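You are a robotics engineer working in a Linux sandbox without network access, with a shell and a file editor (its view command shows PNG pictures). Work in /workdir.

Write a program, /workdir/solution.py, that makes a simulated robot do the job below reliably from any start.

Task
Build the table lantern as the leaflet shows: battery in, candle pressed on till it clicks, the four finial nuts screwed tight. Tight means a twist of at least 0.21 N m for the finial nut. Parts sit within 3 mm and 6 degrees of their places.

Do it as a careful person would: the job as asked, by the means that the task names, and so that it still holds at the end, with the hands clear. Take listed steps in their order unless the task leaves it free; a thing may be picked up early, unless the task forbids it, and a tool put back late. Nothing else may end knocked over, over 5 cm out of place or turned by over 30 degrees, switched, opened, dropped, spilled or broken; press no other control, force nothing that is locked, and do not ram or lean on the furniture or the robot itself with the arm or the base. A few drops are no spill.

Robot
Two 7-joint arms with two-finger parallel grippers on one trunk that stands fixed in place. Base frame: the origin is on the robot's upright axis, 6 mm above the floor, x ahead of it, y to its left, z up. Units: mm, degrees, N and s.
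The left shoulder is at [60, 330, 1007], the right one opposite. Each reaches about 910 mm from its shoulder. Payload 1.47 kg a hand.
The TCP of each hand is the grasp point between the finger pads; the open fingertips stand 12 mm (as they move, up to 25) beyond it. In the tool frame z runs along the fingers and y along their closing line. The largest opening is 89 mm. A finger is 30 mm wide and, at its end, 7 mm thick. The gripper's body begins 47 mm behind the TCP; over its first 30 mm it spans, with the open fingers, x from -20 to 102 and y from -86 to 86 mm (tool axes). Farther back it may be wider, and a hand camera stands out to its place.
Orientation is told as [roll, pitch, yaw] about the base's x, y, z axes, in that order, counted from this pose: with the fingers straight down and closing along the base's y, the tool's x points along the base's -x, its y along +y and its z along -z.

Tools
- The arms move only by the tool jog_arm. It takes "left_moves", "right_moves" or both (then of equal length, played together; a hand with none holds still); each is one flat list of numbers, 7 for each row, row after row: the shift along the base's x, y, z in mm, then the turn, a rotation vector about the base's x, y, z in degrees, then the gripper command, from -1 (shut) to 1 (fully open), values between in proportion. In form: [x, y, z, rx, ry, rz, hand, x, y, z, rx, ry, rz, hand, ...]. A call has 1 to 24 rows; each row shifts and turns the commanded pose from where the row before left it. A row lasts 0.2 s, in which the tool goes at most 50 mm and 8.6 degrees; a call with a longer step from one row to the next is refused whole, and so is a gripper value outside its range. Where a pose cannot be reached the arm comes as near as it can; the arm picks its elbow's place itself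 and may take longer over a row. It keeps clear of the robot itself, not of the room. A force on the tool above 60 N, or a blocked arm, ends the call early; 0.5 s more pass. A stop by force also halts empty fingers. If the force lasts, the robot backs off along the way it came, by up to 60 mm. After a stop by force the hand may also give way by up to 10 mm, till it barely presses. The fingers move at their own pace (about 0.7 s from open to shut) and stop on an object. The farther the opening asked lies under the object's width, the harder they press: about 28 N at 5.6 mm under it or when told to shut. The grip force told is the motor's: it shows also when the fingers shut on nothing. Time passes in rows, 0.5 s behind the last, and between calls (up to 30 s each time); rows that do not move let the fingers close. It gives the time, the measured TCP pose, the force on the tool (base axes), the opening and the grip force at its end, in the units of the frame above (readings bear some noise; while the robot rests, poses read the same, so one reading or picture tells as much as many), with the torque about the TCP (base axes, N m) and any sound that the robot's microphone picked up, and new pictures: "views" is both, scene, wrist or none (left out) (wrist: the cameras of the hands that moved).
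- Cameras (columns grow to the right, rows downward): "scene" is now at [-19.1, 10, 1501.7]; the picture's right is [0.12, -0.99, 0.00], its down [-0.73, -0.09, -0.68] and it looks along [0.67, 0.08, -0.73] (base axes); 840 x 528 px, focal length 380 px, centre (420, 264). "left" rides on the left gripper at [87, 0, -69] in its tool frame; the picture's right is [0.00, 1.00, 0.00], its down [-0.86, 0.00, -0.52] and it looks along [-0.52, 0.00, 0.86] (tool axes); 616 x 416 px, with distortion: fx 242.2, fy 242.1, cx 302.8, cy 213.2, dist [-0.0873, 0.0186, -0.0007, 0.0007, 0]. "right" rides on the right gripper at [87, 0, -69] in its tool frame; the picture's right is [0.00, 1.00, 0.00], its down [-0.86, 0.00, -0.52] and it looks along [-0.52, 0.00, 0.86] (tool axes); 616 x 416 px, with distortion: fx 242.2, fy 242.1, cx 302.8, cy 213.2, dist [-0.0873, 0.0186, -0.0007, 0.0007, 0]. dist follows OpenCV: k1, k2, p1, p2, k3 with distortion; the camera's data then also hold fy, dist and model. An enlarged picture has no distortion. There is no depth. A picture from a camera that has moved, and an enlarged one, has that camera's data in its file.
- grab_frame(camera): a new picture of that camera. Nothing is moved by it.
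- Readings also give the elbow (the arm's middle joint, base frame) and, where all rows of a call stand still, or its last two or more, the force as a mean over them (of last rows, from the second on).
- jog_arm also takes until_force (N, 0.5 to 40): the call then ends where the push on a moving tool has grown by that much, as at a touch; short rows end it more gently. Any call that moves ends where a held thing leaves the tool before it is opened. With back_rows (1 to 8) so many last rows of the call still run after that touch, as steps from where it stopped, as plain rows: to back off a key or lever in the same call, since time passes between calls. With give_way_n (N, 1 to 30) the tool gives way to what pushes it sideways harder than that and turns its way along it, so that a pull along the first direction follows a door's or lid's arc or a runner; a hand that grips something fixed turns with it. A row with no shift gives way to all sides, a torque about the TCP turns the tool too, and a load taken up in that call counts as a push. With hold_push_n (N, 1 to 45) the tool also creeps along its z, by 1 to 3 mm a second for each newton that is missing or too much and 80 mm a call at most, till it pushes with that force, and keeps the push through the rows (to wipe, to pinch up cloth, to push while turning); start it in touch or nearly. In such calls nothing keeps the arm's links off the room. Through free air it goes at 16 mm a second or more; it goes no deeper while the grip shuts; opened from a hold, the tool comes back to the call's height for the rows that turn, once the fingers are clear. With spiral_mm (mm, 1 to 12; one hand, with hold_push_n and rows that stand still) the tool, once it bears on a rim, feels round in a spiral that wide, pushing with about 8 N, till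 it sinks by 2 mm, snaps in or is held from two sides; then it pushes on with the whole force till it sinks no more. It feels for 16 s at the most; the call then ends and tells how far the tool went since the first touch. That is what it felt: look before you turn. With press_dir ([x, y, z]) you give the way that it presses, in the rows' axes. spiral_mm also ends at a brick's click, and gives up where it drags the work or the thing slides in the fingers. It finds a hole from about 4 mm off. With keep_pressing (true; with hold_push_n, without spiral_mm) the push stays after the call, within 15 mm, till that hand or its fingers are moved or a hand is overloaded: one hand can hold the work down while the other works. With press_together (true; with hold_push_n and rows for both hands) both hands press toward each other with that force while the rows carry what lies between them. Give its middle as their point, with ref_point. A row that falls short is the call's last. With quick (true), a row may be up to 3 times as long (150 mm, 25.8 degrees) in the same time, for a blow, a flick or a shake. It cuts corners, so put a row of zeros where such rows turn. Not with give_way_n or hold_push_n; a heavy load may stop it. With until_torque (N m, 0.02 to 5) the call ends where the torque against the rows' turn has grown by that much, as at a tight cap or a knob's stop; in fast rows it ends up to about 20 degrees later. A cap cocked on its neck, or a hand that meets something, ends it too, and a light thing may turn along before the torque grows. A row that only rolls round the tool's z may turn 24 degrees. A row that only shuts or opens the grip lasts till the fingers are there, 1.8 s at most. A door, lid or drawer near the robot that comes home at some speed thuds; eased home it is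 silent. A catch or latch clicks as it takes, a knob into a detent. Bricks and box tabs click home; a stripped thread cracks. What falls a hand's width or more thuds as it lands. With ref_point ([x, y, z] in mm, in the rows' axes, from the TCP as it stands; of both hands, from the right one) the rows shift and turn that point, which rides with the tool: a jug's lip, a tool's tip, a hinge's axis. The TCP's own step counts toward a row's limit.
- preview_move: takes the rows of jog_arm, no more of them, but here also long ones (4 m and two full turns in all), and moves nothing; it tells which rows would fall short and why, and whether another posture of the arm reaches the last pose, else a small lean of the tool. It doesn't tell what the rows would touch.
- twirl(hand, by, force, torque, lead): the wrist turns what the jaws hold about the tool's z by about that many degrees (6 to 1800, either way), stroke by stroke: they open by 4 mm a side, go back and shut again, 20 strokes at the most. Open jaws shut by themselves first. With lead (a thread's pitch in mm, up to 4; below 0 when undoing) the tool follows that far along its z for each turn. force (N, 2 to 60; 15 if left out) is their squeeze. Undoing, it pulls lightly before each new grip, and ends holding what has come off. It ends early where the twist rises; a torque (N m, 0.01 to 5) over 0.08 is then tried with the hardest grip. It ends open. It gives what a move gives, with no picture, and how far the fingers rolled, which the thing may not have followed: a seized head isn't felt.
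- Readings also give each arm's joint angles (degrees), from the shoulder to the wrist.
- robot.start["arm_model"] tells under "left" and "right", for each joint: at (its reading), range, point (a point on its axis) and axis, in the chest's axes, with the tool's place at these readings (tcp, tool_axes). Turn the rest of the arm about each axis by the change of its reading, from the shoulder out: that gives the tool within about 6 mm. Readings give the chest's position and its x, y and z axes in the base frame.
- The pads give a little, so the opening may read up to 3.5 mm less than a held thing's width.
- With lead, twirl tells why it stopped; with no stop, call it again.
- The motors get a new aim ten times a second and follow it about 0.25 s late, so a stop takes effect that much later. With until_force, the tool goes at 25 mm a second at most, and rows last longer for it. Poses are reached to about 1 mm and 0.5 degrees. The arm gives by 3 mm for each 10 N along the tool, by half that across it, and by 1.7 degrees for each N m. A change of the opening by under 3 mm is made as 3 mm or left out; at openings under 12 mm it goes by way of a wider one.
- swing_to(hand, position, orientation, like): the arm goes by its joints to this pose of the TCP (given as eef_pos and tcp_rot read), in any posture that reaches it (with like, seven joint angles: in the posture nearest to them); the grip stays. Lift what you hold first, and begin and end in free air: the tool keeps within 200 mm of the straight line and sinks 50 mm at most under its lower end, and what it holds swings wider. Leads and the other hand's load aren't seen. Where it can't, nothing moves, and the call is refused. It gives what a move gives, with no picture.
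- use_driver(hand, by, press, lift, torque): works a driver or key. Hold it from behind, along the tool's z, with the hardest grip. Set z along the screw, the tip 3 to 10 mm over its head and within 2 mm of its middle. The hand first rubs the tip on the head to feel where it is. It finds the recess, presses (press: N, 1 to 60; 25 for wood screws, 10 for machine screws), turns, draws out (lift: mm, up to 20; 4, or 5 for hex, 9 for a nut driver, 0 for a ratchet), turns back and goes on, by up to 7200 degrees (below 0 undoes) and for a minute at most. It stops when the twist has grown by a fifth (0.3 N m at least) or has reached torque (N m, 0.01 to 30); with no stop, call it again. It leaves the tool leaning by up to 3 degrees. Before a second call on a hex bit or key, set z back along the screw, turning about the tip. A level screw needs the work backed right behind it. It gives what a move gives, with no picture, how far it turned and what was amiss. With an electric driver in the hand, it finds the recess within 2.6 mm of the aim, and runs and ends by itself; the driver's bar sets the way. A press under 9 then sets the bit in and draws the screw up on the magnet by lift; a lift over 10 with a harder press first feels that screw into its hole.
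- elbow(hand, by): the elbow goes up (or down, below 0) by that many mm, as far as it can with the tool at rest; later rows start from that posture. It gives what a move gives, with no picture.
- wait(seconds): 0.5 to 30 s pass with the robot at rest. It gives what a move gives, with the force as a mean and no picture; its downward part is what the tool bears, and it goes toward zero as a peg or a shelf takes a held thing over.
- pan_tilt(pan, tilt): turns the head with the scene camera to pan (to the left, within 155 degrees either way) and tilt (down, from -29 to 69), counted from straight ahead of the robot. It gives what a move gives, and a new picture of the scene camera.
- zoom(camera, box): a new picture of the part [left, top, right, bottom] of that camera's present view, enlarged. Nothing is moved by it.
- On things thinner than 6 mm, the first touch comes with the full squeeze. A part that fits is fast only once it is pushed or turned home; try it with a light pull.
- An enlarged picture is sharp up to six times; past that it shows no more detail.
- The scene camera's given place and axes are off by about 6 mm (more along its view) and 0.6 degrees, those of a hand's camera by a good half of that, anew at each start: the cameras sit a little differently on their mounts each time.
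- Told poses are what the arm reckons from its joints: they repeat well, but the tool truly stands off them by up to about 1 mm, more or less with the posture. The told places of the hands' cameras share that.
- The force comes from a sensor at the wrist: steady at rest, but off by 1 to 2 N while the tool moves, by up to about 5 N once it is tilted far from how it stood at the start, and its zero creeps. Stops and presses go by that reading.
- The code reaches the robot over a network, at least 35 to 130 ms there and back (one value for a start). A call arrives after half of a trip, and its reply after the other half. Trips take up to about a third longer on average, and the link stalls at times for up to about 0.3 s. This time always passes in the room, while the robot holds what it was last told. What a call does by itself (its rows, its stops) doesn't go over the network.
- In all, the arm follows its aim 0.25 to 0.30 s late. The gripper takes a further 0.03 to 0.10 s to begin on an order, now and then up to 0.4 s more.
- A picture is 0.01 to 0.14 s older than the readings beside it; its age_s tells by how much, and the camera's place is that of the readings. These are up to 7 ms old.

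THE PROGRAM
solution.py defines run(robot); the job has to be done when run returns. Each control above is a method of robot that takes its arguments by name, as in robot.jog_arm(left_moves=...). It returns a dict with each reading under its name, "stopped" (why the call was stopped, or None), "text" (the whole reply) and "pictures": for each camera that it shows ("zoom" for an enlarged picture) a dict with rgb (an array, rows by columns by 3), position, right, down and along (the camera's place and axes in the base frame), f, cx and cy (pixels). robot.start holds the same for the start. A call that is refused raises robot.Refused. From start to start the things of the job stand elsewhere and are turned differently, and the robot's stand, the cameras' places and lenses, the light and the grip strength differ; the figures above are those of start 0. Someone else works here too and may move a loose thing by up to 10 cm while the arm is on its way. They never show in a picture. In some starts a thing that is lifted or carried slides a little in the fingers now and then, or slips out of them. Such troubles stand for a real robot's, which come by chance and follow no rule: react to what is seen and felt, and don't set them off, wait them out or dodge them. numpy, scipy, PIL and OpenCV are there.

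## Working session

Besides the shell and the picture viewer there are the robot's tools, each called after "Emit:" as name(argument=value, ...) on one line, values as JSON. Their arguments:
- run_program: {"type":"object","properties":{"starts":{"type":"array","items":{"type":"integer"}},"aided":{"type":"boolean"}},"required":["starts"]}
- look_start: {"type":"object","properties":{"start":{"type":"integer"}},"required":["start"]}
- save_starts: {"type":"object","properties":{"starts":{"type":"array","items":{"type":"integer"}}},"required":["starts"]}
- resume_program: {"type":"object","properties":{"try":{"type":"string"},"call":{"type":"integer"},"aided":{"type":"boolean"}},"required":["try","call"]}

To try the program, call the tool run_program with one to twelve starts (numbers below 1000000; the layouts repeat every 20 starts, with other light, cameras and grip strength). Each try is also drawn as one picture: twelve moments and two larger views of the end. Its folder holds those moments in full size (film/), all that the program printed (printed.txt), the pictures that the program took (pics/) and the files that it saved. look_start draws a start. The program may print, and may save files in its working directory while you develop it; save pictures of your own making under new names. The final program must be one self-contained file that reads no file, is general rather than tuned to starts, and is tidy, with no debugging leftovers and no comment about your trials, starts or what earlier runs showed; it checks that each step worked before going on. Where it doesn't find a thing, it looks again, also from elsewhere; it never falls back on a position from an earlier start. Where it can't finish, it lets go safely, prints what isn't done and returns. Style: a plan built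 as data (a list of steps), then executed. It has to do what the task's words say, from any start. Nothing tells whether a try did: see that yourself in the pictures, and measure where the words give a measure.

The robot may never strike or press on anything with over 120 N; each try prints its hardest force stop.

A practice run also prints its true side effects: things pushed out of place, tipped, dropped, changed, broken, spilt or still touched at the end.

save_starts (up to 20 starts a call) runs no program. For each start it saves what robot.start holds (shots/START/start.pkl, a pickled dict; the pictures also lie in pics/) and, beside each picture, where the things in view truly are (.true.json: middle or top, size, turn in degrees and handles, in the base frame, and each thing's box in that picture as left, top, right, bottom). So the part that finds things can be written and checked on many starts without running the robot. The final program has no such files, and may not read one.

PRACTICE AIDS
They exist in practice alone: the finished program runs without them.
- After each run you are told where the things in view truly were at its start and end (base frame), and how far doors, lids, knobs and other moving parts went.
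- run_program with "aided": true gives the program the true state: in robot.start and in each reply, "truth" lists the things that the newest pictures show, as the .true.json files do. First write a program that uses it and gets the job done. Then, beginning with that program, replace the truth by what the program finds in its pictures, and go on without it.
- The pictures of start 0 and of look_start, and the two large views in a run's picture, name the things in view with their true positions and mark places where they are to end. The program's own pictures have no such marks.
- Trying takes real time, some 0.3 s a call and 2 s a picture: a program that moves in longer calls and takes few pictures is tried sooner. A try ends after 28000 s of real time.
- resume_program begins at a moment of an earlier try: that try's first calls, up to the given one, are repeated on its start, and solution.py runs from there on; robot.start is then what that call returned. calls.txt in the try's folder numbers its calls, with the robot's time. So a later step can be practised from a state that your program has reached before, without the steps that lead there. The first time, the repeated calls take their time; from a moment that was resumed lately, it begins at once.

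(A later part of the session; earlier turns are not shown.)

```bash
cd /workdir/dev; cat src/00_head.py src/10_geometry.py src/20_kit.py
```

```text
"""Builds the table lantern of the leaflet.

Every part is found by fitting its shape to the edges in the cameras' pictures. The job is a list of
steps (PLAN); each step is checked by sight and touch before the next one begins.
"""
import itertools
from dataclasses import dataclass
from functools import cached_property, lru_cache

import cv2
import numpy as np
from numpy.linalg import inv, norm
from scipy.spatial import cKDTree
from scipy.spatial.transform import Rotation

CORNERS = [(1, 1), (1, -1), (-1, -1), (-1, 1)]


# ---------------------------------------------------------------- poses (4 x 4, mm and degrees)

UP = np.array([0.0, 0.0, 1.0])
DOWN = np.diag([1.0, -1.0, -1.0, 1.0])


def shift(x=0.0, y=0.0, z=0.0):
    pose = np.eye(4)
    pose[:3, 3] = x, y, z
    return pose


def turn(x=0.0, y=0.0, z=0.0):
    pose = np.eye(4)
    pose[:3, :3] = Rotation.from_rotvec([x, y, z], degrees=True).as_matrix()
    return pose


def from_vector(vector):
    return shift(*vector[:3]) @ turn(*vector[3:])


def to_vector(pose):
    return np.r_[pose[:3, 3], Rotation.from_matrix(pose[:3, :3]).as_rotvec(degrees=True)]


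def upright(x, y, z, yaw=0.0):
    return shift(x, y, z) @ turn(z=yaw)


def carry(pose, points):
    return np.asarray(points, float) @ pose[:3, :3].T + pose[:3, 3]


def yaw_of(pose):
    return np.degrees(np.arctan2(pose[1, 0], pose[0, 0]))


def tilt_of(pose):
    return np.degrees(np.arccos(np.clip(pose[2, 2], -1, 1)))


def wrap(angle, period=360.0):
    return (angle + period / 2) % period - period / 2


def step_between(start, end):
    """The shift and the rotation vector, in the base's axes, that lead from one pose to another."""
    rotation = Rotation.from_matrix(end[:3, :3] @ start[:3, :3].T)
    return np.r_[end[:3, 3] - start[:3, 3], rotation.as_rotvec(degrees=True)]


def stepped(pose, step):
    moved = turn(*step[3:]) @ pose
    moved[:3, 3] = pose[:3, 3] + step[:3]
    return moved


class Unknown:
    """A pose under estimation, with a prior of six standard deviations along its own axes."""

    def __init__(self, pose=None, spread=(0,) * 6):
        self.pose = np.eye(4) if pose is None else pose.copy()
        self.prior = self.pose.copy()
        self.spread = np.array(spread, float)

    def expect(self, spread, pose=None):
        Unknown.__init__(self, self.pose if pose is None else pose, spread)
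        return self


# ---------------------------------------------------------------- shapes: edges to look for, solids that hide them

class Shape:
    def __init__(self, pitch=3.0):
        self.pitch = pitch
        self.edges = np.zeros((0, 7))
        self.cones, self.boxes, self.drums = [], [], []

    def _add(self, points, tangents, weight):
        self.edges = np.r_[self.edges, np.c_[points, tangents, np.full(len(points), weight)]]
        return self

    def _along(self, a, b):
        length = np.linalg.norm(b - a)
        count = max(2, round(length / self.pitch))
        margin = min(0.25, 1.0 / length)
        shares = margin + (1 - 2 * margin) * (np.arange(count) + 0.5) / count
        return a + shares[:, None] * (b - a), np.tile((b - a) / length, (count, 1))

    def line(self, a, b, weight=1.0):
        return self._add(*self._along(np.array(a, float), np.array(b, float)), weight)

    def loop(self, corners, weight=1.0):
        for a, b in zip(corners, corners[1:] + corners[:1]):
            self.line(a, b, weight)
        return self

    def rectangle(self, length, width, z, x=0.0, y=0.0, weight=1.0):
        return self.loop([(x + i * length / 2, y + j * width / 2, z) for i, j in CORNERS], weight)

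    def ring(self, radius, z, x=0.0, y=0.0, weight=1.0):
        count = max(14, round(2 * np.pi * radius / self.pitch))
        angles = 2 * np.pi * np.arange(count) / count
        cos, sin = np.cos(angles), np.sin(angles)
        return self._add(np.c_[x + radius * cos, y + radius * sin, np.full(count, z)], np.c_[-sin, cos, 0 * cos], weight)

    def solid(self, low, high):
        self.boxes.append((np.array(low, float), np.array(high, float)))
        return self

    def block(self, length, width, bottom, top, x=0.0, y=0.0, foot=0.5):
        self.rectangle(length, width, top, x, y).rectangle(length, width, bottom, x, y, foot)
        for i, j in CORNERS:
            self.line((x + i * length / 2, y + j * width / 2, bottom), (x + i * length / 2, y + j * width / 2, top))
        return self.solid((x - length / 2, y - width / 2, bottom), (x + length / 2, y + width / 2, top))

    def lathe(self, profile, x=0.0, y=0.0):
        """A turned body from (radius, height, weight of the edge there) rows, bottom to top."""
        for radius, z, weight in profile:
            if weight:
                self.ring(radius, z, x, y, weight)
        for (r0, z0, _), (r1, z1, _) in zip(profile, profile[1:]):
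            if z1 > z0:
                self.cones.append((x, y, r0, z0, r1, z1))
                shares = np.linspace(0, 1, 2 if r0 == r1 else 4)
                for s, t in zip(shares, shares[1:]):
                    self.drums.append((x, y, r0 + (r1 - r0) * (s if r1 > r0 else t), z0 + (z1 - z0) * s, z0 + (z1 - z0) * t))
        return self

    def include(self, other, pose=np.eye(4)):
        """Adds another shape, upright and turned by quarter turns only."""
        edges = np.c_[carry(pose, other.edges[:, :3]), other.edges[:, 3:6] @ pose[:3, :3].T, other.edges[:, 6]]
        self.edges = np.r_[self.edges, edges]
        for box in other.boxes:
            self.solid(carry(pose, box).min(0), carry(pose, box).max(0))
        rise = pose[2, 3]
        self.cones += [(*carry(pose, (x, y, 0))[:2], r0, z0 + rise, r1, z1 + rise) for x, y, r0, z0, r1, z1 in other.cones]
        self.drums += [(*carry(pose, (x, y, 0))[:2], r, z0 + rise, z1 + rise) for x, y, r, z0, z1 in other.drums]
        return self

    def between(self, low, high):
        """The same solids with only those edges that lie between these two corners."""
        shape = Shape().include(self)
        shape.edges = self.edges[((self.edges[:, :3] > low) & (self.edges[:, :3] < high)).all(1)]
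        shape.cones = [(x, y, r0, max(z0, low[2]) if r0 == r1 else z0, r1, z1) for x, y, r0, z0, r1, z1 in self.cones
                       if low[0] < x < high[0] and low[1] < y < high[1] and low[2] < z1 < high[2]]
        return shape

    def outline(self, eye):
        """Rows of point, tangent and weight: the fixed edges, and the round sides' outlines as seen from eye."""
        rows = [self.edges]
        for x, y, r0, z0, r1, z1 in self.cones:
            cosine = (r0 + (r1 - r0) / (z1 - z0) * (eye[2] - z0)) / max(np.hypot(eye[0] - x, eye[1] - y), 1e-6)
            if abs(cosine) < 0.95 and z1 - z0 > 2.5:
                for side in (-1, 1):
                    angle = np.arctan2(eye[1] - y, eye[0] - x) + side * np.arccos(cosine)
                    out = np.array([np.cos(angle), np.sin(angle), 0.0])
                    points, tangents = self._along(r0 * out + (x, y, z0), r1 * out + (x, y, z1))
                    rows.append(np.c_[points, tangents, np.ones(len(points))])
        return np.concatenate(rows)

    def hides(self, points, eye, grow):
        """Which of the points are hidden from eye by the solids, each made larger by grow."""
        rays = eye - points
        rays[np.abs(rays) < 1e-9] = 1e-9
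        hidden = np.zeros(len(points), bool)
        if self.boxes:
            boxes = np.array(self.boxes)[..., None]
            enter, leave = 0, 1
            for axis in range(3):
                a, b = ((boxes[:, end, axis] + more - points[:, axis]) / rays[:, axis] for end, more in ((0, -grow), (1, grow)))
                enter, leave = np.maximum(enter, np.minimum(a, b)), np.minimum(leave, np.maximum(a, b))
            hidden |= (enter < leave).any(0)
        if self.drums:
            x, y, radius, bottom, top = np.array(self.drums).T[..., None]
            x, y, flat = points[:, 0] - x, points[:, 1] - y, (rays[:, :2] ** 2).sum(1)
            middle = -(x * rays[:, 0] + y * rays[:, 1]) / flat
            half = np.sqrt(np.maximum(middle ** 2 - (x ** 2 + y ** 2 - (radius + grow) ** 2) / flat, 0))
            a, b = (bottom - grow - points[:, 2]) / rays[:, 2], (top + grow - points[:, 2]) / rays[:, 2]
            enter = np.maximum(np.maximum(np.minimum(a, b), middle - half), 0)
            hidden |= (enter < np.minimum(np.minimum(np.maximum(a, b), middle + half), 1)).any(0)
        return hidden

    def gaps(self, points):
        """Each point's distance from the solids."""
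        gaps = np.full(len(points), np.inf)
        for low, high in self.boxes:
            gaps = np.minimum(gaps, np.linalg.norm(np.maximum(np.maximum(low - points, points - high), 0), axis=1))
        for x, y, radius, bottom, top in self.drums:
            across = np.maximum(np.hypot(points[:, 0] - x, points[:, 1] - y) - radius, 0)
            gaps = np.minimum(gaps, np.hypot(across, np.maximum(np.maximum(bottom - points[:, 2], points[:, 2] - top), 0)))
        return gaps

    @cached_property
    def skin(self):
        """Points on the edges and the round sides, for telling how near two shapes come."""
        sides = [self.outline(1e4 * way)[len(self.edges):] for way in np.eye(3)[:2]]
        return np.concatenate([self.edges, *sides])[:, :3]

    @cached_property
    def corners(self):
        return np.array(list(itertools.product(*zip(self.skin.min(0), self.skin.max(0)))))


class Body(Unknown):
    """A shape at a pose in the base frame."""

    def __init__(self, shape, pose=None, spread=(0,) * 6):
        super().__init__(pose, spread)
        self.shape = shape

    @property
    def place(self):
        return self.pose[:3, 3]

    @property
    def corners(self):
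        return carry(self.pose, self.shape.corners)

    def gap(self, others, enough=30.0):
        """The distance to the nearest of the other bodies, if it is less than enough."""
        gap = enough
        for other in others:
            for a, b in ((self, other), (other, self)):
                points = carry(inv(b.pose) @ a.pose, a.shape.skin)
                near = ((points > b.shape.corners[0] - gap) & (points < b.shape.corners[-1] + gap)).all(1)
                if near.any():
                    gap = min(gap, b.shape.gaps(points[near]).min())
        return gap

    def hides(self, points, eye, grow):
        back = inv(self.pose)
        return self.shape.hides(carry(back, points), carry(back, eye), grow)
# ---------------------------------------------------------------- the kit

ROD = 52.0          # the rods stand this far from the base's middle lines
PLATE = 10.0        # thickness of the tray and of the rack


def base_shape():
    shape = Shape(4).block(149, 149, 4, 25.7).rectangle(146.6, 146.6, 30).solid((-73.3, -73.3, 0), (73.3, 73.3, 30))
    shape.include(Shape(2).lathe([(18.5, 30, 0.5), (18.5, 36.5, 1)]).ring(15.5, 36.5))
    for i, j in CORNERS:
        shape.rectangle(23.1, 23.1, 30, i * ROD, j * ROD, 0.5)
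        shape.lathe([(3, 30, 0), (3, 187, 0), (2, 188, 0.5)], i * ROD, j * ROD)
    return shape


def post_shape():
    shape = Shape(3).rectangle(7.2, 7.2, 140).solid((-4.3, -4.3, 0), (4.3, 4.3, 140))
    for i, j in CORNERS:
        shape.block(7.6, 7.6, 0, 140, i * 7.15, j * 7.15, foot=1)
    shape.edges[np.abs(shape.edges[:, 5]) > 0.5, 6] = 0.25
    return shape


def board_shape(height):
    shape = Shape(3).block(91, 5, 0, height, foot=1)
    shape.edges[np.abs(shape.edges[:, 4]) > 0.5, 6] = 3
    return shape


def frame_shape():
    shape = Shape(3).block(136, 136, 0, 10).ring(34.5, 10)
    for i, j in CORNERS:
        shape.ring(3.8, 10, i * ROD, j * ROD)
    return shape


def rack_shape():
    shape = Shape(5).block(218, 249, 0, PLATE)
    for x, side in itertools.product(SLOTS, (-1, 1)):
        shape.include(Shape(12).block(6, 226, PLATE, PLATE + 10, x + 6.25 * side, foot=0))
    return shape


@dataclass(eq=False)
class Kind:
    """A kind of part. Heights count from its underside; a board's x runs along its length."""
    name: str
    shape: Shape
    fold: int           # how many turns about its upright axis leave it as it was (0: it is round)
    store: str          # "tray" or "rack"
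    homes: list         # where the kit keeps it in that store
    seats: list         # where it belongs on the base
    gates: tuple        # heights over the seat at which it enters what guides it
    width: float        # between the pads
    gape: float         # opening with which the fingers come and go
    tips: float         # height of the fingertips that hold it
    shoulder: float     # height up to which the pads bear on it
    leans: tuple        # leans of the tool with which it may be seated
    grips: tuple = ((0, 0),)
    fall: float = 0     # how far it may slide down by itself where the hand cannot follow
    hand: str = "left"


SLOTS = (-75, -25, 25, 75)
RODS = [(ROD, -ROD), (ROD, ROD), (-ROD, -ROD), (-ROD, ROD)]
SIDES = [(ROD, 0, 90), (0, ROD, 0), (0, -ROD, 0), (-ROD, 0, 90)]

BASE = base_shape()
TRAY = Shape(5).block(277, 299, 0, PLATE)
RACK = rack_shape()
BATTERY = Kind("battery", Shape(2).lathe([(15, 0, 0.7), (15, 20, 1)]).ring(5, 21), 0,
               "tray", [shift(117.4, 14.5, PLATE)], [shift(z=30)],
               gates=(6.5,), width=30, gape=42, tips=8, shoulder=20, leans=(0, 3))
CANDLE = Kind("candle", Shape(2).lathe([(22.5, 0, 0.7), (22.5, 55, 1)]).lathe([(1.5, 55, 0), (5, 64.5, 0), (0.6, 79, 0)]), 0,
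              "tray", [shift(52.4, 14.5, PLATE)], [shift(z=30)],
              gates=(6.5,), width=45, gape=58, tips=26, shoulder=55, leans=(0, 3))
POST = Kind("post", post_shape(), 4,
            "tray", [shift(x, y, PLATE) for x in (-104.1, -39.1) for y in (-95, -30)], [shift(x, y, 26) for x, y in RODS],
            gates=(162, 149, 4), width=22, gape=38, tips=110, shoulder=140, leans=(0, 5, 10, 15, 20, 25))
SKIRT = Kind("skirt board", board_shape(36), 2,
             "rack", [upright(x, 62, PLATE, 90) for x in SLOTS], [upright(x, y, 30, yaw) for x, y, yaw in SIDES],
             gates=(136,), width=5, gape=20, tips=20, shoulder=36, leans=(0, 4, 8), grips=((12, 0),), fall=40, hand="right")
PANEL = Kind("lattice panel", board_shape(99), 2,
             "rack", [upright(x, -62, PLATE, 90) for x in SLOTS], [upright(x, y, 66, yaw) for x, y, yaw in SIDES],
             gates=(100,), width=5, gape=20, tips=78, shoulder=99, leans=(0, 5, 10, 15, 20, 25), hand="right")
FRAME = Kind("top frame", frame_shape(), 4,
             "tray", [shift(-57.6, 78, PLATE + 8)], [shift(z=166)],
             gates=(22, 9), width=37.4, gape=52, tips=-4, shoulder=10, leans=(0, 5), grips=((0, 49.3), (0, -49.3)))
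NUT = Kind("finial nut", Shape(1.5).lathe([(11.5, 0, 0.7), (11.5, 15, 1), (6, 18.5, 0), (7.5, 22, 1), (2, 28, 1)]), 0,
           "tray", [shift(x, y, PLATE) for x in (41.4, 101.4) for y in (-116, -56)], [shift(x, y, 176) for x, y in RODS],
           gates=(12,), width=23, gape=36, tips=3, shoulder=15, leans=(0,))
ROOF = Kind("roof", Shape(3).lathe([(33.5, 0, 0), (33.5, 8, 0), (45, 8, 0.7), (45, 10.5, 1), (8, 28, 0), (11, 28, 0.6), (11, 44, 1)]), 0,
            "tray", [shift(92.4, 102, PLATE)], [shift(z=168)],
            gates=(8,), width=22, gape=38, tips=29.5, shoulder=44, leans=(0, 4, 8, 12))
KINDS = [BATTERY, CANDLE, POST, SKIRT, PANEL, FRAME, NUT, ROOF]


def stocked(store, shape):
    """The tray or the rack with all its parts at home, as one shape."""
    whole = Shape().include(shape)
    for kind in KINDS:
        for home in kind.homes if kind.store == store else []:
            whole.include(kind.shape, home)
    return whole


class Part(Body):
    def __init__(self, kind, pose):
        super().__init__(kind.shape, pose)
        self.kind = kind
```

```bash
cd /workdir/dev; cat src/30_vision.py src/40_robot.py
```

```text
# ---------------------------------------------------------------- seeing: edge search and edge fit

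SHAPE_ERROR = 0.15


class View:
    """An enlarged (undistorted) picture. Its true pose is told pose, then mount error, then the arm's sag."""

    def __init__(self, picture, mount, screens=()):
        self.told = camera_pose(picture)
        self.mount, self.sag, self.screens = mount, Unknown(), list(screens)
        self.focal = picture["f"]
        self.centre = np.array([picture["cx"], picture["cy"]]) - 0.5
        self.rgb = np.asarray(picture["rgb"], np.float32)
        self.size = np.array(self.rgb.shape[1::-1])
        self.tones = np.log(self.rgb + 30)
        smooth = cv2.GaussianBlur(self.tones, (0, 0), 1.0)
        self.grain = max(0.0025, float(np.median(norm(smooth[:, 2:] - smooth[:, :-2], axis=2))) / 2)
        self._maps = {}

    @property
    def pose(self):
        return self.told @ self.mount.pose @ self.sag.pose

    def pixels(self, points):
        seen = carry(inv(self.pose), points)
        return self.centre + self.focal * seen[..., :2] / np.maximum(seen[..., 2:], 1.0)

    def scale(self, point):
        """Pixels for each mm at this point."""
        return self.focal / max(carry(inv(self.pose), point)[2], 30.0)

    def inside(self, pixels, margin=3):
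        return ((pixels > margin) & (pixels < self.size - 1 - margin)).all(-1)

    def normals(self, points, tangents):
        along = self.pixels(points + 0.1 * tangents) - self.pixels(points)
        return along[:, ::-1] * (1, -1) / np.maximum(norm(along, axis=1, keepdims=True), 1e-9)

    def facing(self, body, most=3000, framed=False):
        """At most so many of the body's edge rows, in its own frame, that it does not hide itself."""
        eye = carry(inv(body.pose), self.pose[:3, 3])
        rows = body.shape.outline(eye)
        rows = rows[rows[:, 6] > 0]
        if framed:
            rows = rows[self.inside(self.pixels(carry(body.pose, rows[:, :3])))]
        rows = rows[::1 + len(rows) // most]
        return rows[~body.shape.hides(rows[:, :3], eye, -0.25)]

    def unhidden(self, body, rows, others):
        points, eye = carry(body.pose, rows[:, :3]), self.pose[:3, 3]
        hidden = np.zeros(len(rows), bool)
        for other in others:
            if other is not body:
                hidden |= other.hides(points, eye, -0.25)
        for screen in self.screens:
            hidden |= screen.hides(points, eye, 0.0)
        return rows[~hidden]

    def visible(self, body, others=()):
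        """The body's edge rows that are in the picture and that nothing known hides."""
        return self.unhidden(body, self.facing(body, framed=True), others)

    def edges_near(self, points, tangents, reach):
        """Along each point's normal: the normal, and the places and strengths of the four strongest edges."""
        centres, normals = self.pixels(points), self.normals(points, tangents)
        offsets = np.arange(-np.ceil(reach) - 3, np.ceil(reach) + 3.1, 0.5, dtype=np.float32)
        profile = 0
        for side in (-2.4, -1.2, 0, 1.2, 2.4):
            spots = (centres + side * normals[:, ::-1] * (1, -1))[:, None] + offsets[:, None] * normals[:, None]
            profile = profile + cv2.remap(self.rgb, spots.astype(np.float32), None, cv2.INTER_LINEAR,
                                          borderMode=cv2.BORDER_REPLICATE) / 5
        profile = cv2.GaussianBlur(profile, (9, 1), 1.5)
        level = (profile[:, 2:] + profile[:, :-2]) / 2 + 30
        slope = norm(profile[:, 2:] - profile[:, :-2], axis=2)
        before, here, after = slope[:, :-2], slope[:, 1:-1], slope[:, 2:]
        contrast = np.where((here > before) & (here >= after), here / level.mean(2)[:, 1:-1], 0)
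        places = offsets[2:-2] + 0.25 * (before - after) / np.minimum(before - 2 * here + after, -1e-9)
        best = np.argsort(-contrast, axis=1)[:, :4]
        contrast, places = np.take_along_axis(contrast, best, 1), np.take_along_axis(places, best, 1)
        strength = contrast ** 2 / (contrast ** 2 + (4 * self.grain) ** 2)
        strength *= np.sqrt(contrast / np.maximum(contrast[:, :1], 1e-9))
        return normals, (normals * centres).sum(1, keepdims=True) + places, strength

    def edge_maps(self, slack):
        """For twelve directions of the normal: how clear an edge lies within slack pixels."""
        slack = int(np.clip(round(slack), 1, 12))
        if slack not in self._maps:
            smooth = cv2.GaussianBlur(self.tones, (0, 0), 1.0)
            across, down = (cv2.Sobel(smooth, -1, *order, scale=1 / 8) for order in ((1, 0), (0, 1)))
            xx, xy, yy = (cv2.GaussianBlur((a * b).sum(2), (0, 0), 1.0)
                          for a, b in ((across, across), (across, down), (down, down)))
            energy = xx + yy + (4 * self.grain) ** 2
            disc = cv2.getStructuringElement(cv2.MORPH_ELLIPSE, (2 * slack - 1,) * 2)
            maps = []
            for angle in np.arange(12) * np.pi / 6:
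                match = np.maximum(((xx - yy) * np.cos(angle) + 2 * xy * np.sin(angle)) / energy, 0) ** 3
                maps.append(cv2.GaussianBlur(cv2.dilate(match.astype(np.float32), disc), (0, 0), 0.5 * slack))
            self._maps[slack] = np.array(maps)
        return self._maps[slack]

    def colour(self, points):
        """The median colour at those of the points that are in the picture, or None."""
        pixels = self.pixels(points)
        pixels = np.round(pixels[self.inside(pixels, 0)]).astype(int)
        return np.median(self.rgb[pixels[:, 1], pixels[:, 0]], 0) if len(pixels) else None


def camera_pose(picture):
    pose = shift(*picture["position"])
    pose[:3, :3] = Rotation.from_matrix(np.c_[picture["right"], picture["down"], picture["along"]]).as_matrix()
    return pose


def search(view, shape, poses, reach, pitch, others=(), keep=4):
    """The best matches, as (score, pose), among the given poses shifted level by up to reach (x and y)."""
    reach = np.broadcast_to(reach, 2)
    counts = np.ceil(reach / (12 * pitch)).astype(int)
    half = reach / counts
    grids = [np.arange(-round(h / pitch), round(h / pitch) + 1) * pitch for h in half]
    shifts = np.array([(x, y, 0) for x in grids[0] for y in grids[1]])
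    tiles = [(2 * np.array(cell) + 1) * half - reach for cell in np.ndindex(*counts)]
    maps = view.edge_maps(0.7 * pitch * view.scale(poses[0][:3, 3]))
    matches = []
    for pose, tile in itertools.product(poses, tiles):
        body = Body(shape, shift(*tile) @ pose)
        if not view.inside(view.pixels(body.corners.mean(0)), -half.max() * view.scale(body.place) - 60):
            continue
        whole = view.facing(body, most=400)
        rows = view.unhidden(body, whole, others)
        if len(rows) < 8:
            continue
        full = max(rows[:, 6].sum(), 0.5 * whole[:, 6].sum()) / rows[:, 6].sum()
        points = carry(body.pose, rows[:, :3])
        normals = view.normals(points, rows[:, 3:6] @ body.pose[:3, :3].T)
        bins = np.round(np.arctan2(normals[:, 1], normals[:, 0]) * 12 / np.pi).astype(int) % 12
        pixels = view.pixels(points + shifts[:, None])
        framed = view.inside(pixels, 0)
        columns, lines = np.moveaxis(np.round(pixels * framed[..., None]).astype(int), -1, 0)
        scores = np.where(framed, maps[bins, lines, columns], 0.25) @ rows[:, 6] / rows[:, 6].sum() / full
        for index in np.argsort(-scores)[:6]:
            matches.append((scores[index], shift(*shifts[index]) @ body.pose))
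    best = []
    for score, pose in sorted(matches, key=lambda match: -match[0]):
        apart = (norm(carry(pose, shape.corners) - carry(other, shape.corners), axis=1).max() for _, other in best)
        if all(distance > 3 * pitch for distance in apart):
            best.append((score, pose))
            if len(best) == keep:
                break
    return best


def lever(points):
    """How points move for each mm and degree of a small step of their frame."""
    moves = np.zeros((len(points), 3, 6))
    moves[:, :, :3] = np.eye(3)
    moves[:, :, 3:] = np.radians(np.cross(np.eye(3), points[:, None]).transpose(0, 2, 1))
    return moves


def fit(views, bodies, others=(), slack=3.0, cameras=()):
    """Adjusts the bodies, the views' sags and the given cameras' mounts till the bodies' edges lie on the pictures'."""
    unknowns = {id(u): u for u in [*bodies, *(c.mount for c in cameras), *(v.sag for v in views)] if u.spread.any()}
    slots = {key: slice(6 * i, 6 * i + 6) for i, key in enumerate(unknowns)}
    spread = np.maximum(np.concatenate([u.spread for u in unknowns.values()]), 1e-5)
    for share in (1, 0.55, 0.3, 0.15, 0.08, 0):
        sightings = []
        for view, body in itertools.product(views, bodies):
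            rows = view.visible(body, [*bodies, *others])
            if len(rows) >= 4:
                points = carry(body.pose, rows[:, :3])
                blur = max(0.8, share * slack * view.scale(points.mean(0)))
                found = view.edges_near(points, rows[:, 3:6] @ body.pose[:3, :3].T, min(2.5 * blur, 40))
                sightings.append((view, body, rows, blur, *found))
        for _ in range(4):
            matrix = np.diag(spread ** -2)
            vector = -np.concatenate([to_vector(inv(u.prior) @ u.pose) for u in unknowns.values()]) / spread ** 2
            for view, body, rows, blur, normals, places, strength in sightings:
                relative = inv(view.pose) @ body.pose
                seen = carry(relative, rows[:, :3])
                flat = seen[:, :2] / seen[:, 2:]
                misses = places - (normals * (view.centre + view.focal * flat)).sum(1, keepdims=True)
                likely = strength * np.exp(-0.5 * (misses / blur) ** 2)
                likely /= likely.sum(1, keepdims=True) + 0.15
                miss = (likely * misses).sum(1) / np.maximum(likely.sum(1), 1e-9)
                variance = (0.5 * blur) ** 2 + (SHAPE_ERROR * view.focal / seen[:, 2]) ** 2
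                weight = rows[:, 6] * likely.sum(1) / (1 + len(rows) / 30) / variance
                pull = view.focal / seen[:, 2:] * np.c_[normals, -(normals * flat).sum(1)]
                jacobian = np.zeros((len(rows), len(spread)))
                of_camera = -np.einsum("ni,nij->nj", pull, lever(seen))
                of_body = np.einsum("ni,nij->nj", pull @ relative[:3, :3], lever(rows[:, :3]))
                for unknown, block in ((body, of_body), (view.mount, of_camera), (view.sag, of_camera)):
                    if id(unknown) in slots:
                        jacobian[:, slots[id(unknown)]] = block
                matrix += jacobian.T @ (weight[:, None] * jacobian)
                vector += jacobian.T @ (weight * miss)
            change = np.linalg.solve(matrix, vector)
            for key, unknown in unknowns.items():
                unknown.pose = unknown.pose @ from_vector(change[slots[key]])


def support(views, body, others=(), least=0.25):
    """The share of the body's visible edges that the pictures confirm; low where under least of it is in view."""
    confirmed, expected, whole = 0.0, 0.0, 0.0
    for view in views:
        rows = view.visible(body, others)
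        whole = max(whole, view.facing(body)[:, 6].sum())
        if len(rows) >= 4:
            points = carry(body.pose, rows[:, :3])
            leeway = max(1.0, 0.35 * view.scale(points.mean(0)))
            normals, places, strength = view.edges_near(points, rows[:, 3:6] @ body.pose[:3, :3].T, 2 * leeway)
            misses = places - (normals * view.pixels(points)).sum(1, keepdims=True)
            confirmed += rows[:, 6] @ (strength * np.exp(-0.5 * (misses / leeway) ** 2)).max(1)
            expected += rows[:, 6].sum()
    return confirmed / max(expected, least * whole, 1e-9)


def track(views, body, others, reach, swing, spread, rises=(0,)):
    """Looks for the body within reach mm and swing degrees of its pose and moves it to the best match.

    Returns the support for that match."""
    pitch = float(np.clip(reach / 8, 1, 3))
    step = np.degrees(1.5 * pitch / norm(body.shape.corners[-1, :2] - body.shape.corners[0, :2]) * 2)
    angles = np.linspace(-swing, swing, 1 + 2 * int(np.ceil(swing / step)))
    poses = [shift(z=rise) @ body.pose @ turn(z=angle) for angle in angles for rise in rises]
    others = [other for other in others if other is not body]
    trials = []
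    matches = search(views[0], body.shape, poses, reach, pitch, others, keep=2)
    for score, pose in matches:
        if score > 0.8 * matches[0][0]:
            trial = Body(body.shape, pose, spread)
            fit(views, [trial], others, slack=1.5 * pitch)
            trials.append((support(views, trial, others), trial.pose))
    share, body.pose = max(trials, key=lambda trial: trial[0], default=(0.0, body.pose))
    return share
# ---------------------------------------------------------------- the robot: hands and cameras

MARGIN = 8.0        # mm of stretch that an arm always keeps in hand
ROLL_LIMIT = 155.0
OPEN = 89.0


class Setback(Exception):
    """Something did not work; the step may be tried again."""


class Link:
    """The robot's controls, keeping the newest readings and what was heard."""

    def __init__(self, robot):
        self.robot, self.reading, self.sounds = robot, dict(robot.start), []

    def __call__(self, control, **arguments):
        try:
            reply = getattr(self.robot, control)(**arguments)
        except self.robot.Refused as refusal:
            raise Setback(f"{control} was refused: {refusal}") from refusal
        self.reading.update(reply)
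        self.sounds += [str(reply["heard"])] if reply.get("heard") else []
        return reply


def fingertips(opening):
    """How far the fingertips stand beyond the TCP."""
    return np.sqrt(55 ** 2 - (opening / 2 - 8.6) ** 2) - 30


@lru_cache
def hand_shape(opening, with_camera=True):
    shape, tip, half = Shape(5), fingertips(opening), opening / 2
    for side in (-1, 1):
        shape.block(32, 7, tip - 9, tip, 0, side * (half + 3.5)).block(32, 13.5, tip - 41, tip - 9, 0, side * (half + 6.75))
        shape.block(28, 24, -47, tip - 39, 0, side * (half + 14)).block(28, 30, -70, -35, 0, side * (40 + 0.36 * opening))
    shape.block(50, 104, -90, -47).block(63, 104, -125, -90).block(76, 104, -160, -125).block(26, 28, -122, -84, -43)
    shape.lathe([(50, -300, 1), (50, -160, 1)])
    if with_camera:
        shape.block(34, 28, -100, -67, 94).block(30, 16, -116, -90, 70).block(30, 16, -133, -107, 45)
    return shape


def pointing(yaw, lean=0.0):
    """The tool pointing down with its camera toward yaw, the fingers leaning that way by lean."""
    return turn(z=yaw) @ turn(y=-lean) @ DOWN


def heading(vector):
    return np.degrees(np.arctan2(vector[1], vector[0]))


class Hand:
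    def __init__(self, link, side):
        self.link, self.side = link, side
        model = link.reading["arm_model"][side]
        joints, axis = np.array(model["point"]), np.array(model["tool_axes"][2])
        self.shoulder = joints[0] + link.reading["chest position"]
        self.length = norm(joints[3] - joints[0]) + norm(joints[5] - joints[3])
        self.wrist_back = (model["tcp"] - joints[5]) @ axis
        self.wrist_aside = norm(np.cross(model["tcp"] - joints[5], axis))
        outside = np.sign(self.shoulder[1])
        self.parking = shift(*self.shoulder + (330, outside * 170, 90)) @ pointing(outside * 27)
        self.asked = OPEN
        self.load, self.hold, self.tare = None, None, np.zeros(3)

    @property
    def pose(self):
        pose = shift(*self.link.reading[self.side + "_eef_pos"])
        pose[:3, :3] = Rotation.from_euler("xyz", self.link.reading[self.side + "_tcp_rot"], degrees=True).as_matrix()
        return pose @ turn(y=180)

    @property
    def opening(self):
        return self.link.reading[self.side + "_grip_width"]

    @property
    def force(self):
        return np.array(self.link.reading[self.side + "_contact_force"])

    @property
    def torque(self):
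        return np.array(self.link.reading[self.side + "_wrist_torque"])

    def body(self, pose=None, opening=None, with_camera=True):
        shape = hand_shape(int(round(self.opening if opening is None else opening)), with_camera)
        return Body(shape, self.pose if pose is None else pose)

    def outward(self, place):
        return heading(np.asarray(place)[:2] - self.shoulder[:2])

    def _wrist(self, pose):
        return (pose[:3, 3] - self.shoulder) @ pose[:3, :3] - (0, 0, self.wrist_back)

    def slack(self, pose):
        """How much farther the arm could stretch at this pose."""
        wrist = self._wrist(pose)
        return self.length - np.hypot(wrist[2], norm(wrist[:2]) - self.wrist_aside)

    def roll(self, pose):
        """About the last joint's angle: 0 where the camera stands on the side away from the shoulder."""
        return heading(self._wrist(pose))

    def reaches(self, pose, margin=MARGIN):
        return self.slack(pose) >= margin and abs(self.roll(pose)) <= ROLL_LIMIT

    def eased(self, pose, pivot):
        """The pose, leaning outward about pivot (tool frame) as far as the arm needs to reach it."""
        point = carry(pose, pivot)
        axis = carry(turn(z=self.outward(point)), (0, -1, 0))
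        for _ in range(60):
            if self.slack(pose) >= MARGIN - 1:
                break
            pose = shift(*point) @ turn(*axis) @ shift(*-point) @ pose
        return pose

    def jog(self, steps, **options):
        """Plays the steps as rows; returns why they were cut short, or None."""
        grip = 2 * self.asked / OPEN - 1
        for first in range(0, len(steps), 24):
            rows = [float(value) for step in steps[first:first + 24] for value in (*step, grip)]
            reply = self.link("jog_arm", **{self.side + "_moves": rows}, **options)
            if self.load is not None:
                self.load.pose = self.pose @ self.hold
                if self.opening < self.load.kind.width - 4 and self.asked == 0:
                    raise Setback(f"the {self.load.kind.name} has slipped out of the fingers")
            if reply["stopped"] or "out of reach" in reply["text"]:
                return reply["stopped"] or "out of reach"
        return None

    def follow(self, poses, pace=45.0, **options):
        """Goes through the poses, by at most pace mm a row."""
        steps = []
        for start, end in zip([self.pose, *poses], poses):
            step = step_between(start, end)
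            count = max(1, int(np.ceil(max(norm(step[:3]) / pace, norm(step[3:]) / 8.4))))
            steps += [step / count] * count
        return self.jog(steps, **options)

    def move(self, offset, pace=45.0, **options):
        return self.follow([shift(*offset) @ self.pose], pace, **options)

    def settle(self, goal, point=(0, 0, 0), tolerance=0.3):
        """Nudges the tool till point (tool frame) stands where the goal puts it.

        The joints move in steps of about a millimetre at the tool, so tiny tilts are tried to land between them."""
        self.jog([np.zeros(6)])
        for attempt in range(8):
            miss = carry(goal, point) - carry(self.pose, point)
            if norm(miss) > 8:
                raise Setback(f"the {self.side} hand does not get to its place")
            if norm(miss[:2]) < tolerance * (1 + attempt / 12) and abs(miss[2]) < 0.9:
                break
            tilt = carry(turn(z=137 * attempt), (0.12, 0, 0)) * (attempt > 1)
            self.jog([np.r_[0.6 * miss, tilt], np.zeros(6)])

    def relax(self):
        """Gives way to what pushes the tool sideways."""
        for _ in range(4):
            push = (self.force - self.tare) * (1, 1, 0)
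            if norm(push) < 1.3:
                break
            self.jog([np.r_[0.25 * push * min(1, 5 / norm(push)), 0, 0, 0], np.zeros(6)])

    def press(self, force, done=lambda: False):
        """Presses straight down, a little harder each time, till it is done or has reached the force; then eases off."""
        for _ in range(30):
            push = self.force - self.tare
            if done() or push[2] > force or norm(self.force) > 54:
                break
            self.jog([np.r_[0.25 * push[:2], -2, 0, 0, 0], np.zeros(6)])
        log("pressed", self.force - self.tare, self.link.sounds)
        for _ in range(4):
            push = self.force - self.tare
            if push[2] > 3:
                self.jog([np.r_[push * (0.2, 0.2, 0.25), 0, 0, 0], np.zeros(6)])

    def grip(self, opening):
        if opening != self.asked:
            self.asked = opening
            self.jog([np.zeros(6)])

    def course(self, goal):
        """Poses on the straight way to the goal, rolling the way round that the wrist allows."""
        ends = []
        for pose in (self.pose, goal):
            axis = np.cross(-UP, pose[:3, 2])
            lean = axis / max(norm(axis), 1e-9) * tilt_of(pose @ DOWN)
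            roll = wrap(yaw_of(turn(*-lean) @ pose) - self.outward(pose[:3, 3]))
            ends.append(np.r_[pose[:3, 3], lean, roll])
        span = ends[1] - ends[0]
        count = int(np.ceil(max(norm(span[:3]) / 40, (norm(span[3:6]) + abs(span[6])) / 7.5, 1)))
        return [shift(*row[:3]) @ turn(*row[3:6]) @ pointing(row[6] + self.outward(row[:3]))
                for row in np.linspace(*ends, count + 1)]

    def cross(self, goal, things, headroom=18.0):
        """Goes up, across and down to the goal, clear of the things, with what it holds; tells whether it got there."""
        course = self.course(goal)
        tops = [carry(thing.pose, thing.shape.skin[::3]) for thing in things if thing is not self.load]
        tops = np.concatenate(tops + [np.zeros((1, 3))])
        moving = self.body().shape.skin[::4]
        pivot = np.zeros(3)
        if self.load is not None:
            moving, pivot = np.r_[moving, carry(self.hold, self.load.shape.skin[::3])], self.hold[:3, 3]
        floor = cKDTree(tops[:, :2])
        height = -np.inf
        for pose in course:
            points = carry(pose, moving)
            pairs = cKDTree(points[:, :2]).sparse_distance_matrix(floor, 30, output_type="ndarray")
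            if len(pairs):
                height = max(height, pose[2, 3] + (tops[pairs["j"], 2] - points[pairs["i"], 2]).max() + headroom)
        raised = [shift(z=max(0, height - pose[2, 3])) @ pose for pose in course]
        way = [*stretch(course[0], raised[0]), *raised[1:], *stretch(raised[-1], goal)]
        stopped = self.follow([self.eased(pose, pivot) for pose in way[:-1]] + [goal])
        if stopped not in (None, "out of reach"):
            raise Setback(f"the {self.side} hand was stopped on its way: {stopped}")
        return norm(step_between(self.pose, goal)) < 5

    def travel(self, goal, things):
        """Goes to the goal; where a joint comes to its end, it unfolds the arm at the side and tries anew."""
        if not self.cross(goal, things):
            self.cross(self.parking, things)
            self.park()
            if not self.cross(goal, things):
                raise Setback(f"the {self.side} hand does not get to its place")

    def park(self):
        """Swings to the side, out of the head camera's way, and into the arm's usual posture."""
        angles = Rotation.from_matrix((self.parking @ turn(y=180))[:3, :3]).as_euler("xyz", degrees=True)
        self.link("swing_to", hand=self.side, position=self.parking[:3, 3].tolist(), orientation=angles.tolist(),
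                  like=[-27, -15, 0, 110, 0, 85, 0])


def stretch(start, end, pace=40.0):
    """Poses on the straight way after start, up to end; none where the two are the same."""
    step = step_between(start, end)
    count = int(np.ceil(norm(step[:3]) / pace - 1e-6))
    return [stepped(start, step * (index + 1) / count) for index in range(count)]


class Camera:
    def __init__(self, link, name, hand=None):
        self.link, self.name, self.hand = link, name, hand
        self.mount = Unknown(spread=(3, 3, 3, 0.35, 0.35, 0.35) if hand else (5, 5, 8, 0.6, 0.6, 0.6))
        self.note(link.reading["pictures"][name])

    def note(self, picture):
        self.focal, self.centre = picture["f"], np.array([picture["cx"], picture["cy"]])
        self.size = np.array(np.shape(picture["rgb"])[1::-1])
        self.bend = picture.get("dist", (0, 0))[:2]
        self.seat = inv(self.hand.pose) @ camera_pose(picture) if self.hand else camera_pose(picture)

    def view(self, points, screens, margin=8.0):
        """An enlarged picture of the points, with margin mm around them."""
        pose = (self.hand.pose @ self.seat if self.hand else self.seat) @ self.mount.pose
        seen = carry(inv(pose), points)
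        depth = np.maximum(seen[:, 2:], 30)
        flat = np.clip(np.r_[seen[:, :2] - margin, seen[:, :2] + margin] / np.r_[depth, depth], -1.3, 1.3)
        square = (flat ** 2).sum(1, keepdims=True)
        pixels = self.centre + self.focal * flat * (1 + self.bend[0] * square + self.bend[1] * square ** 2)
        pixels = np.clip(pixels, 0, self.size)
        half = self.size / 2 * np.clip((np.ptp(pixels, axis=0) / self.size).max(), 1 / 6, 0.9)
        middle = np.clip((pixels.min(0) + pixels.max(0)) / 2, half, self.size - half)
        reply = self.link("zoom", camera=self.name, box=np.r_[middle - half, middle + half].tolist())
        return View(reply["pictures"]["zoom"], self.mount, screens)
```

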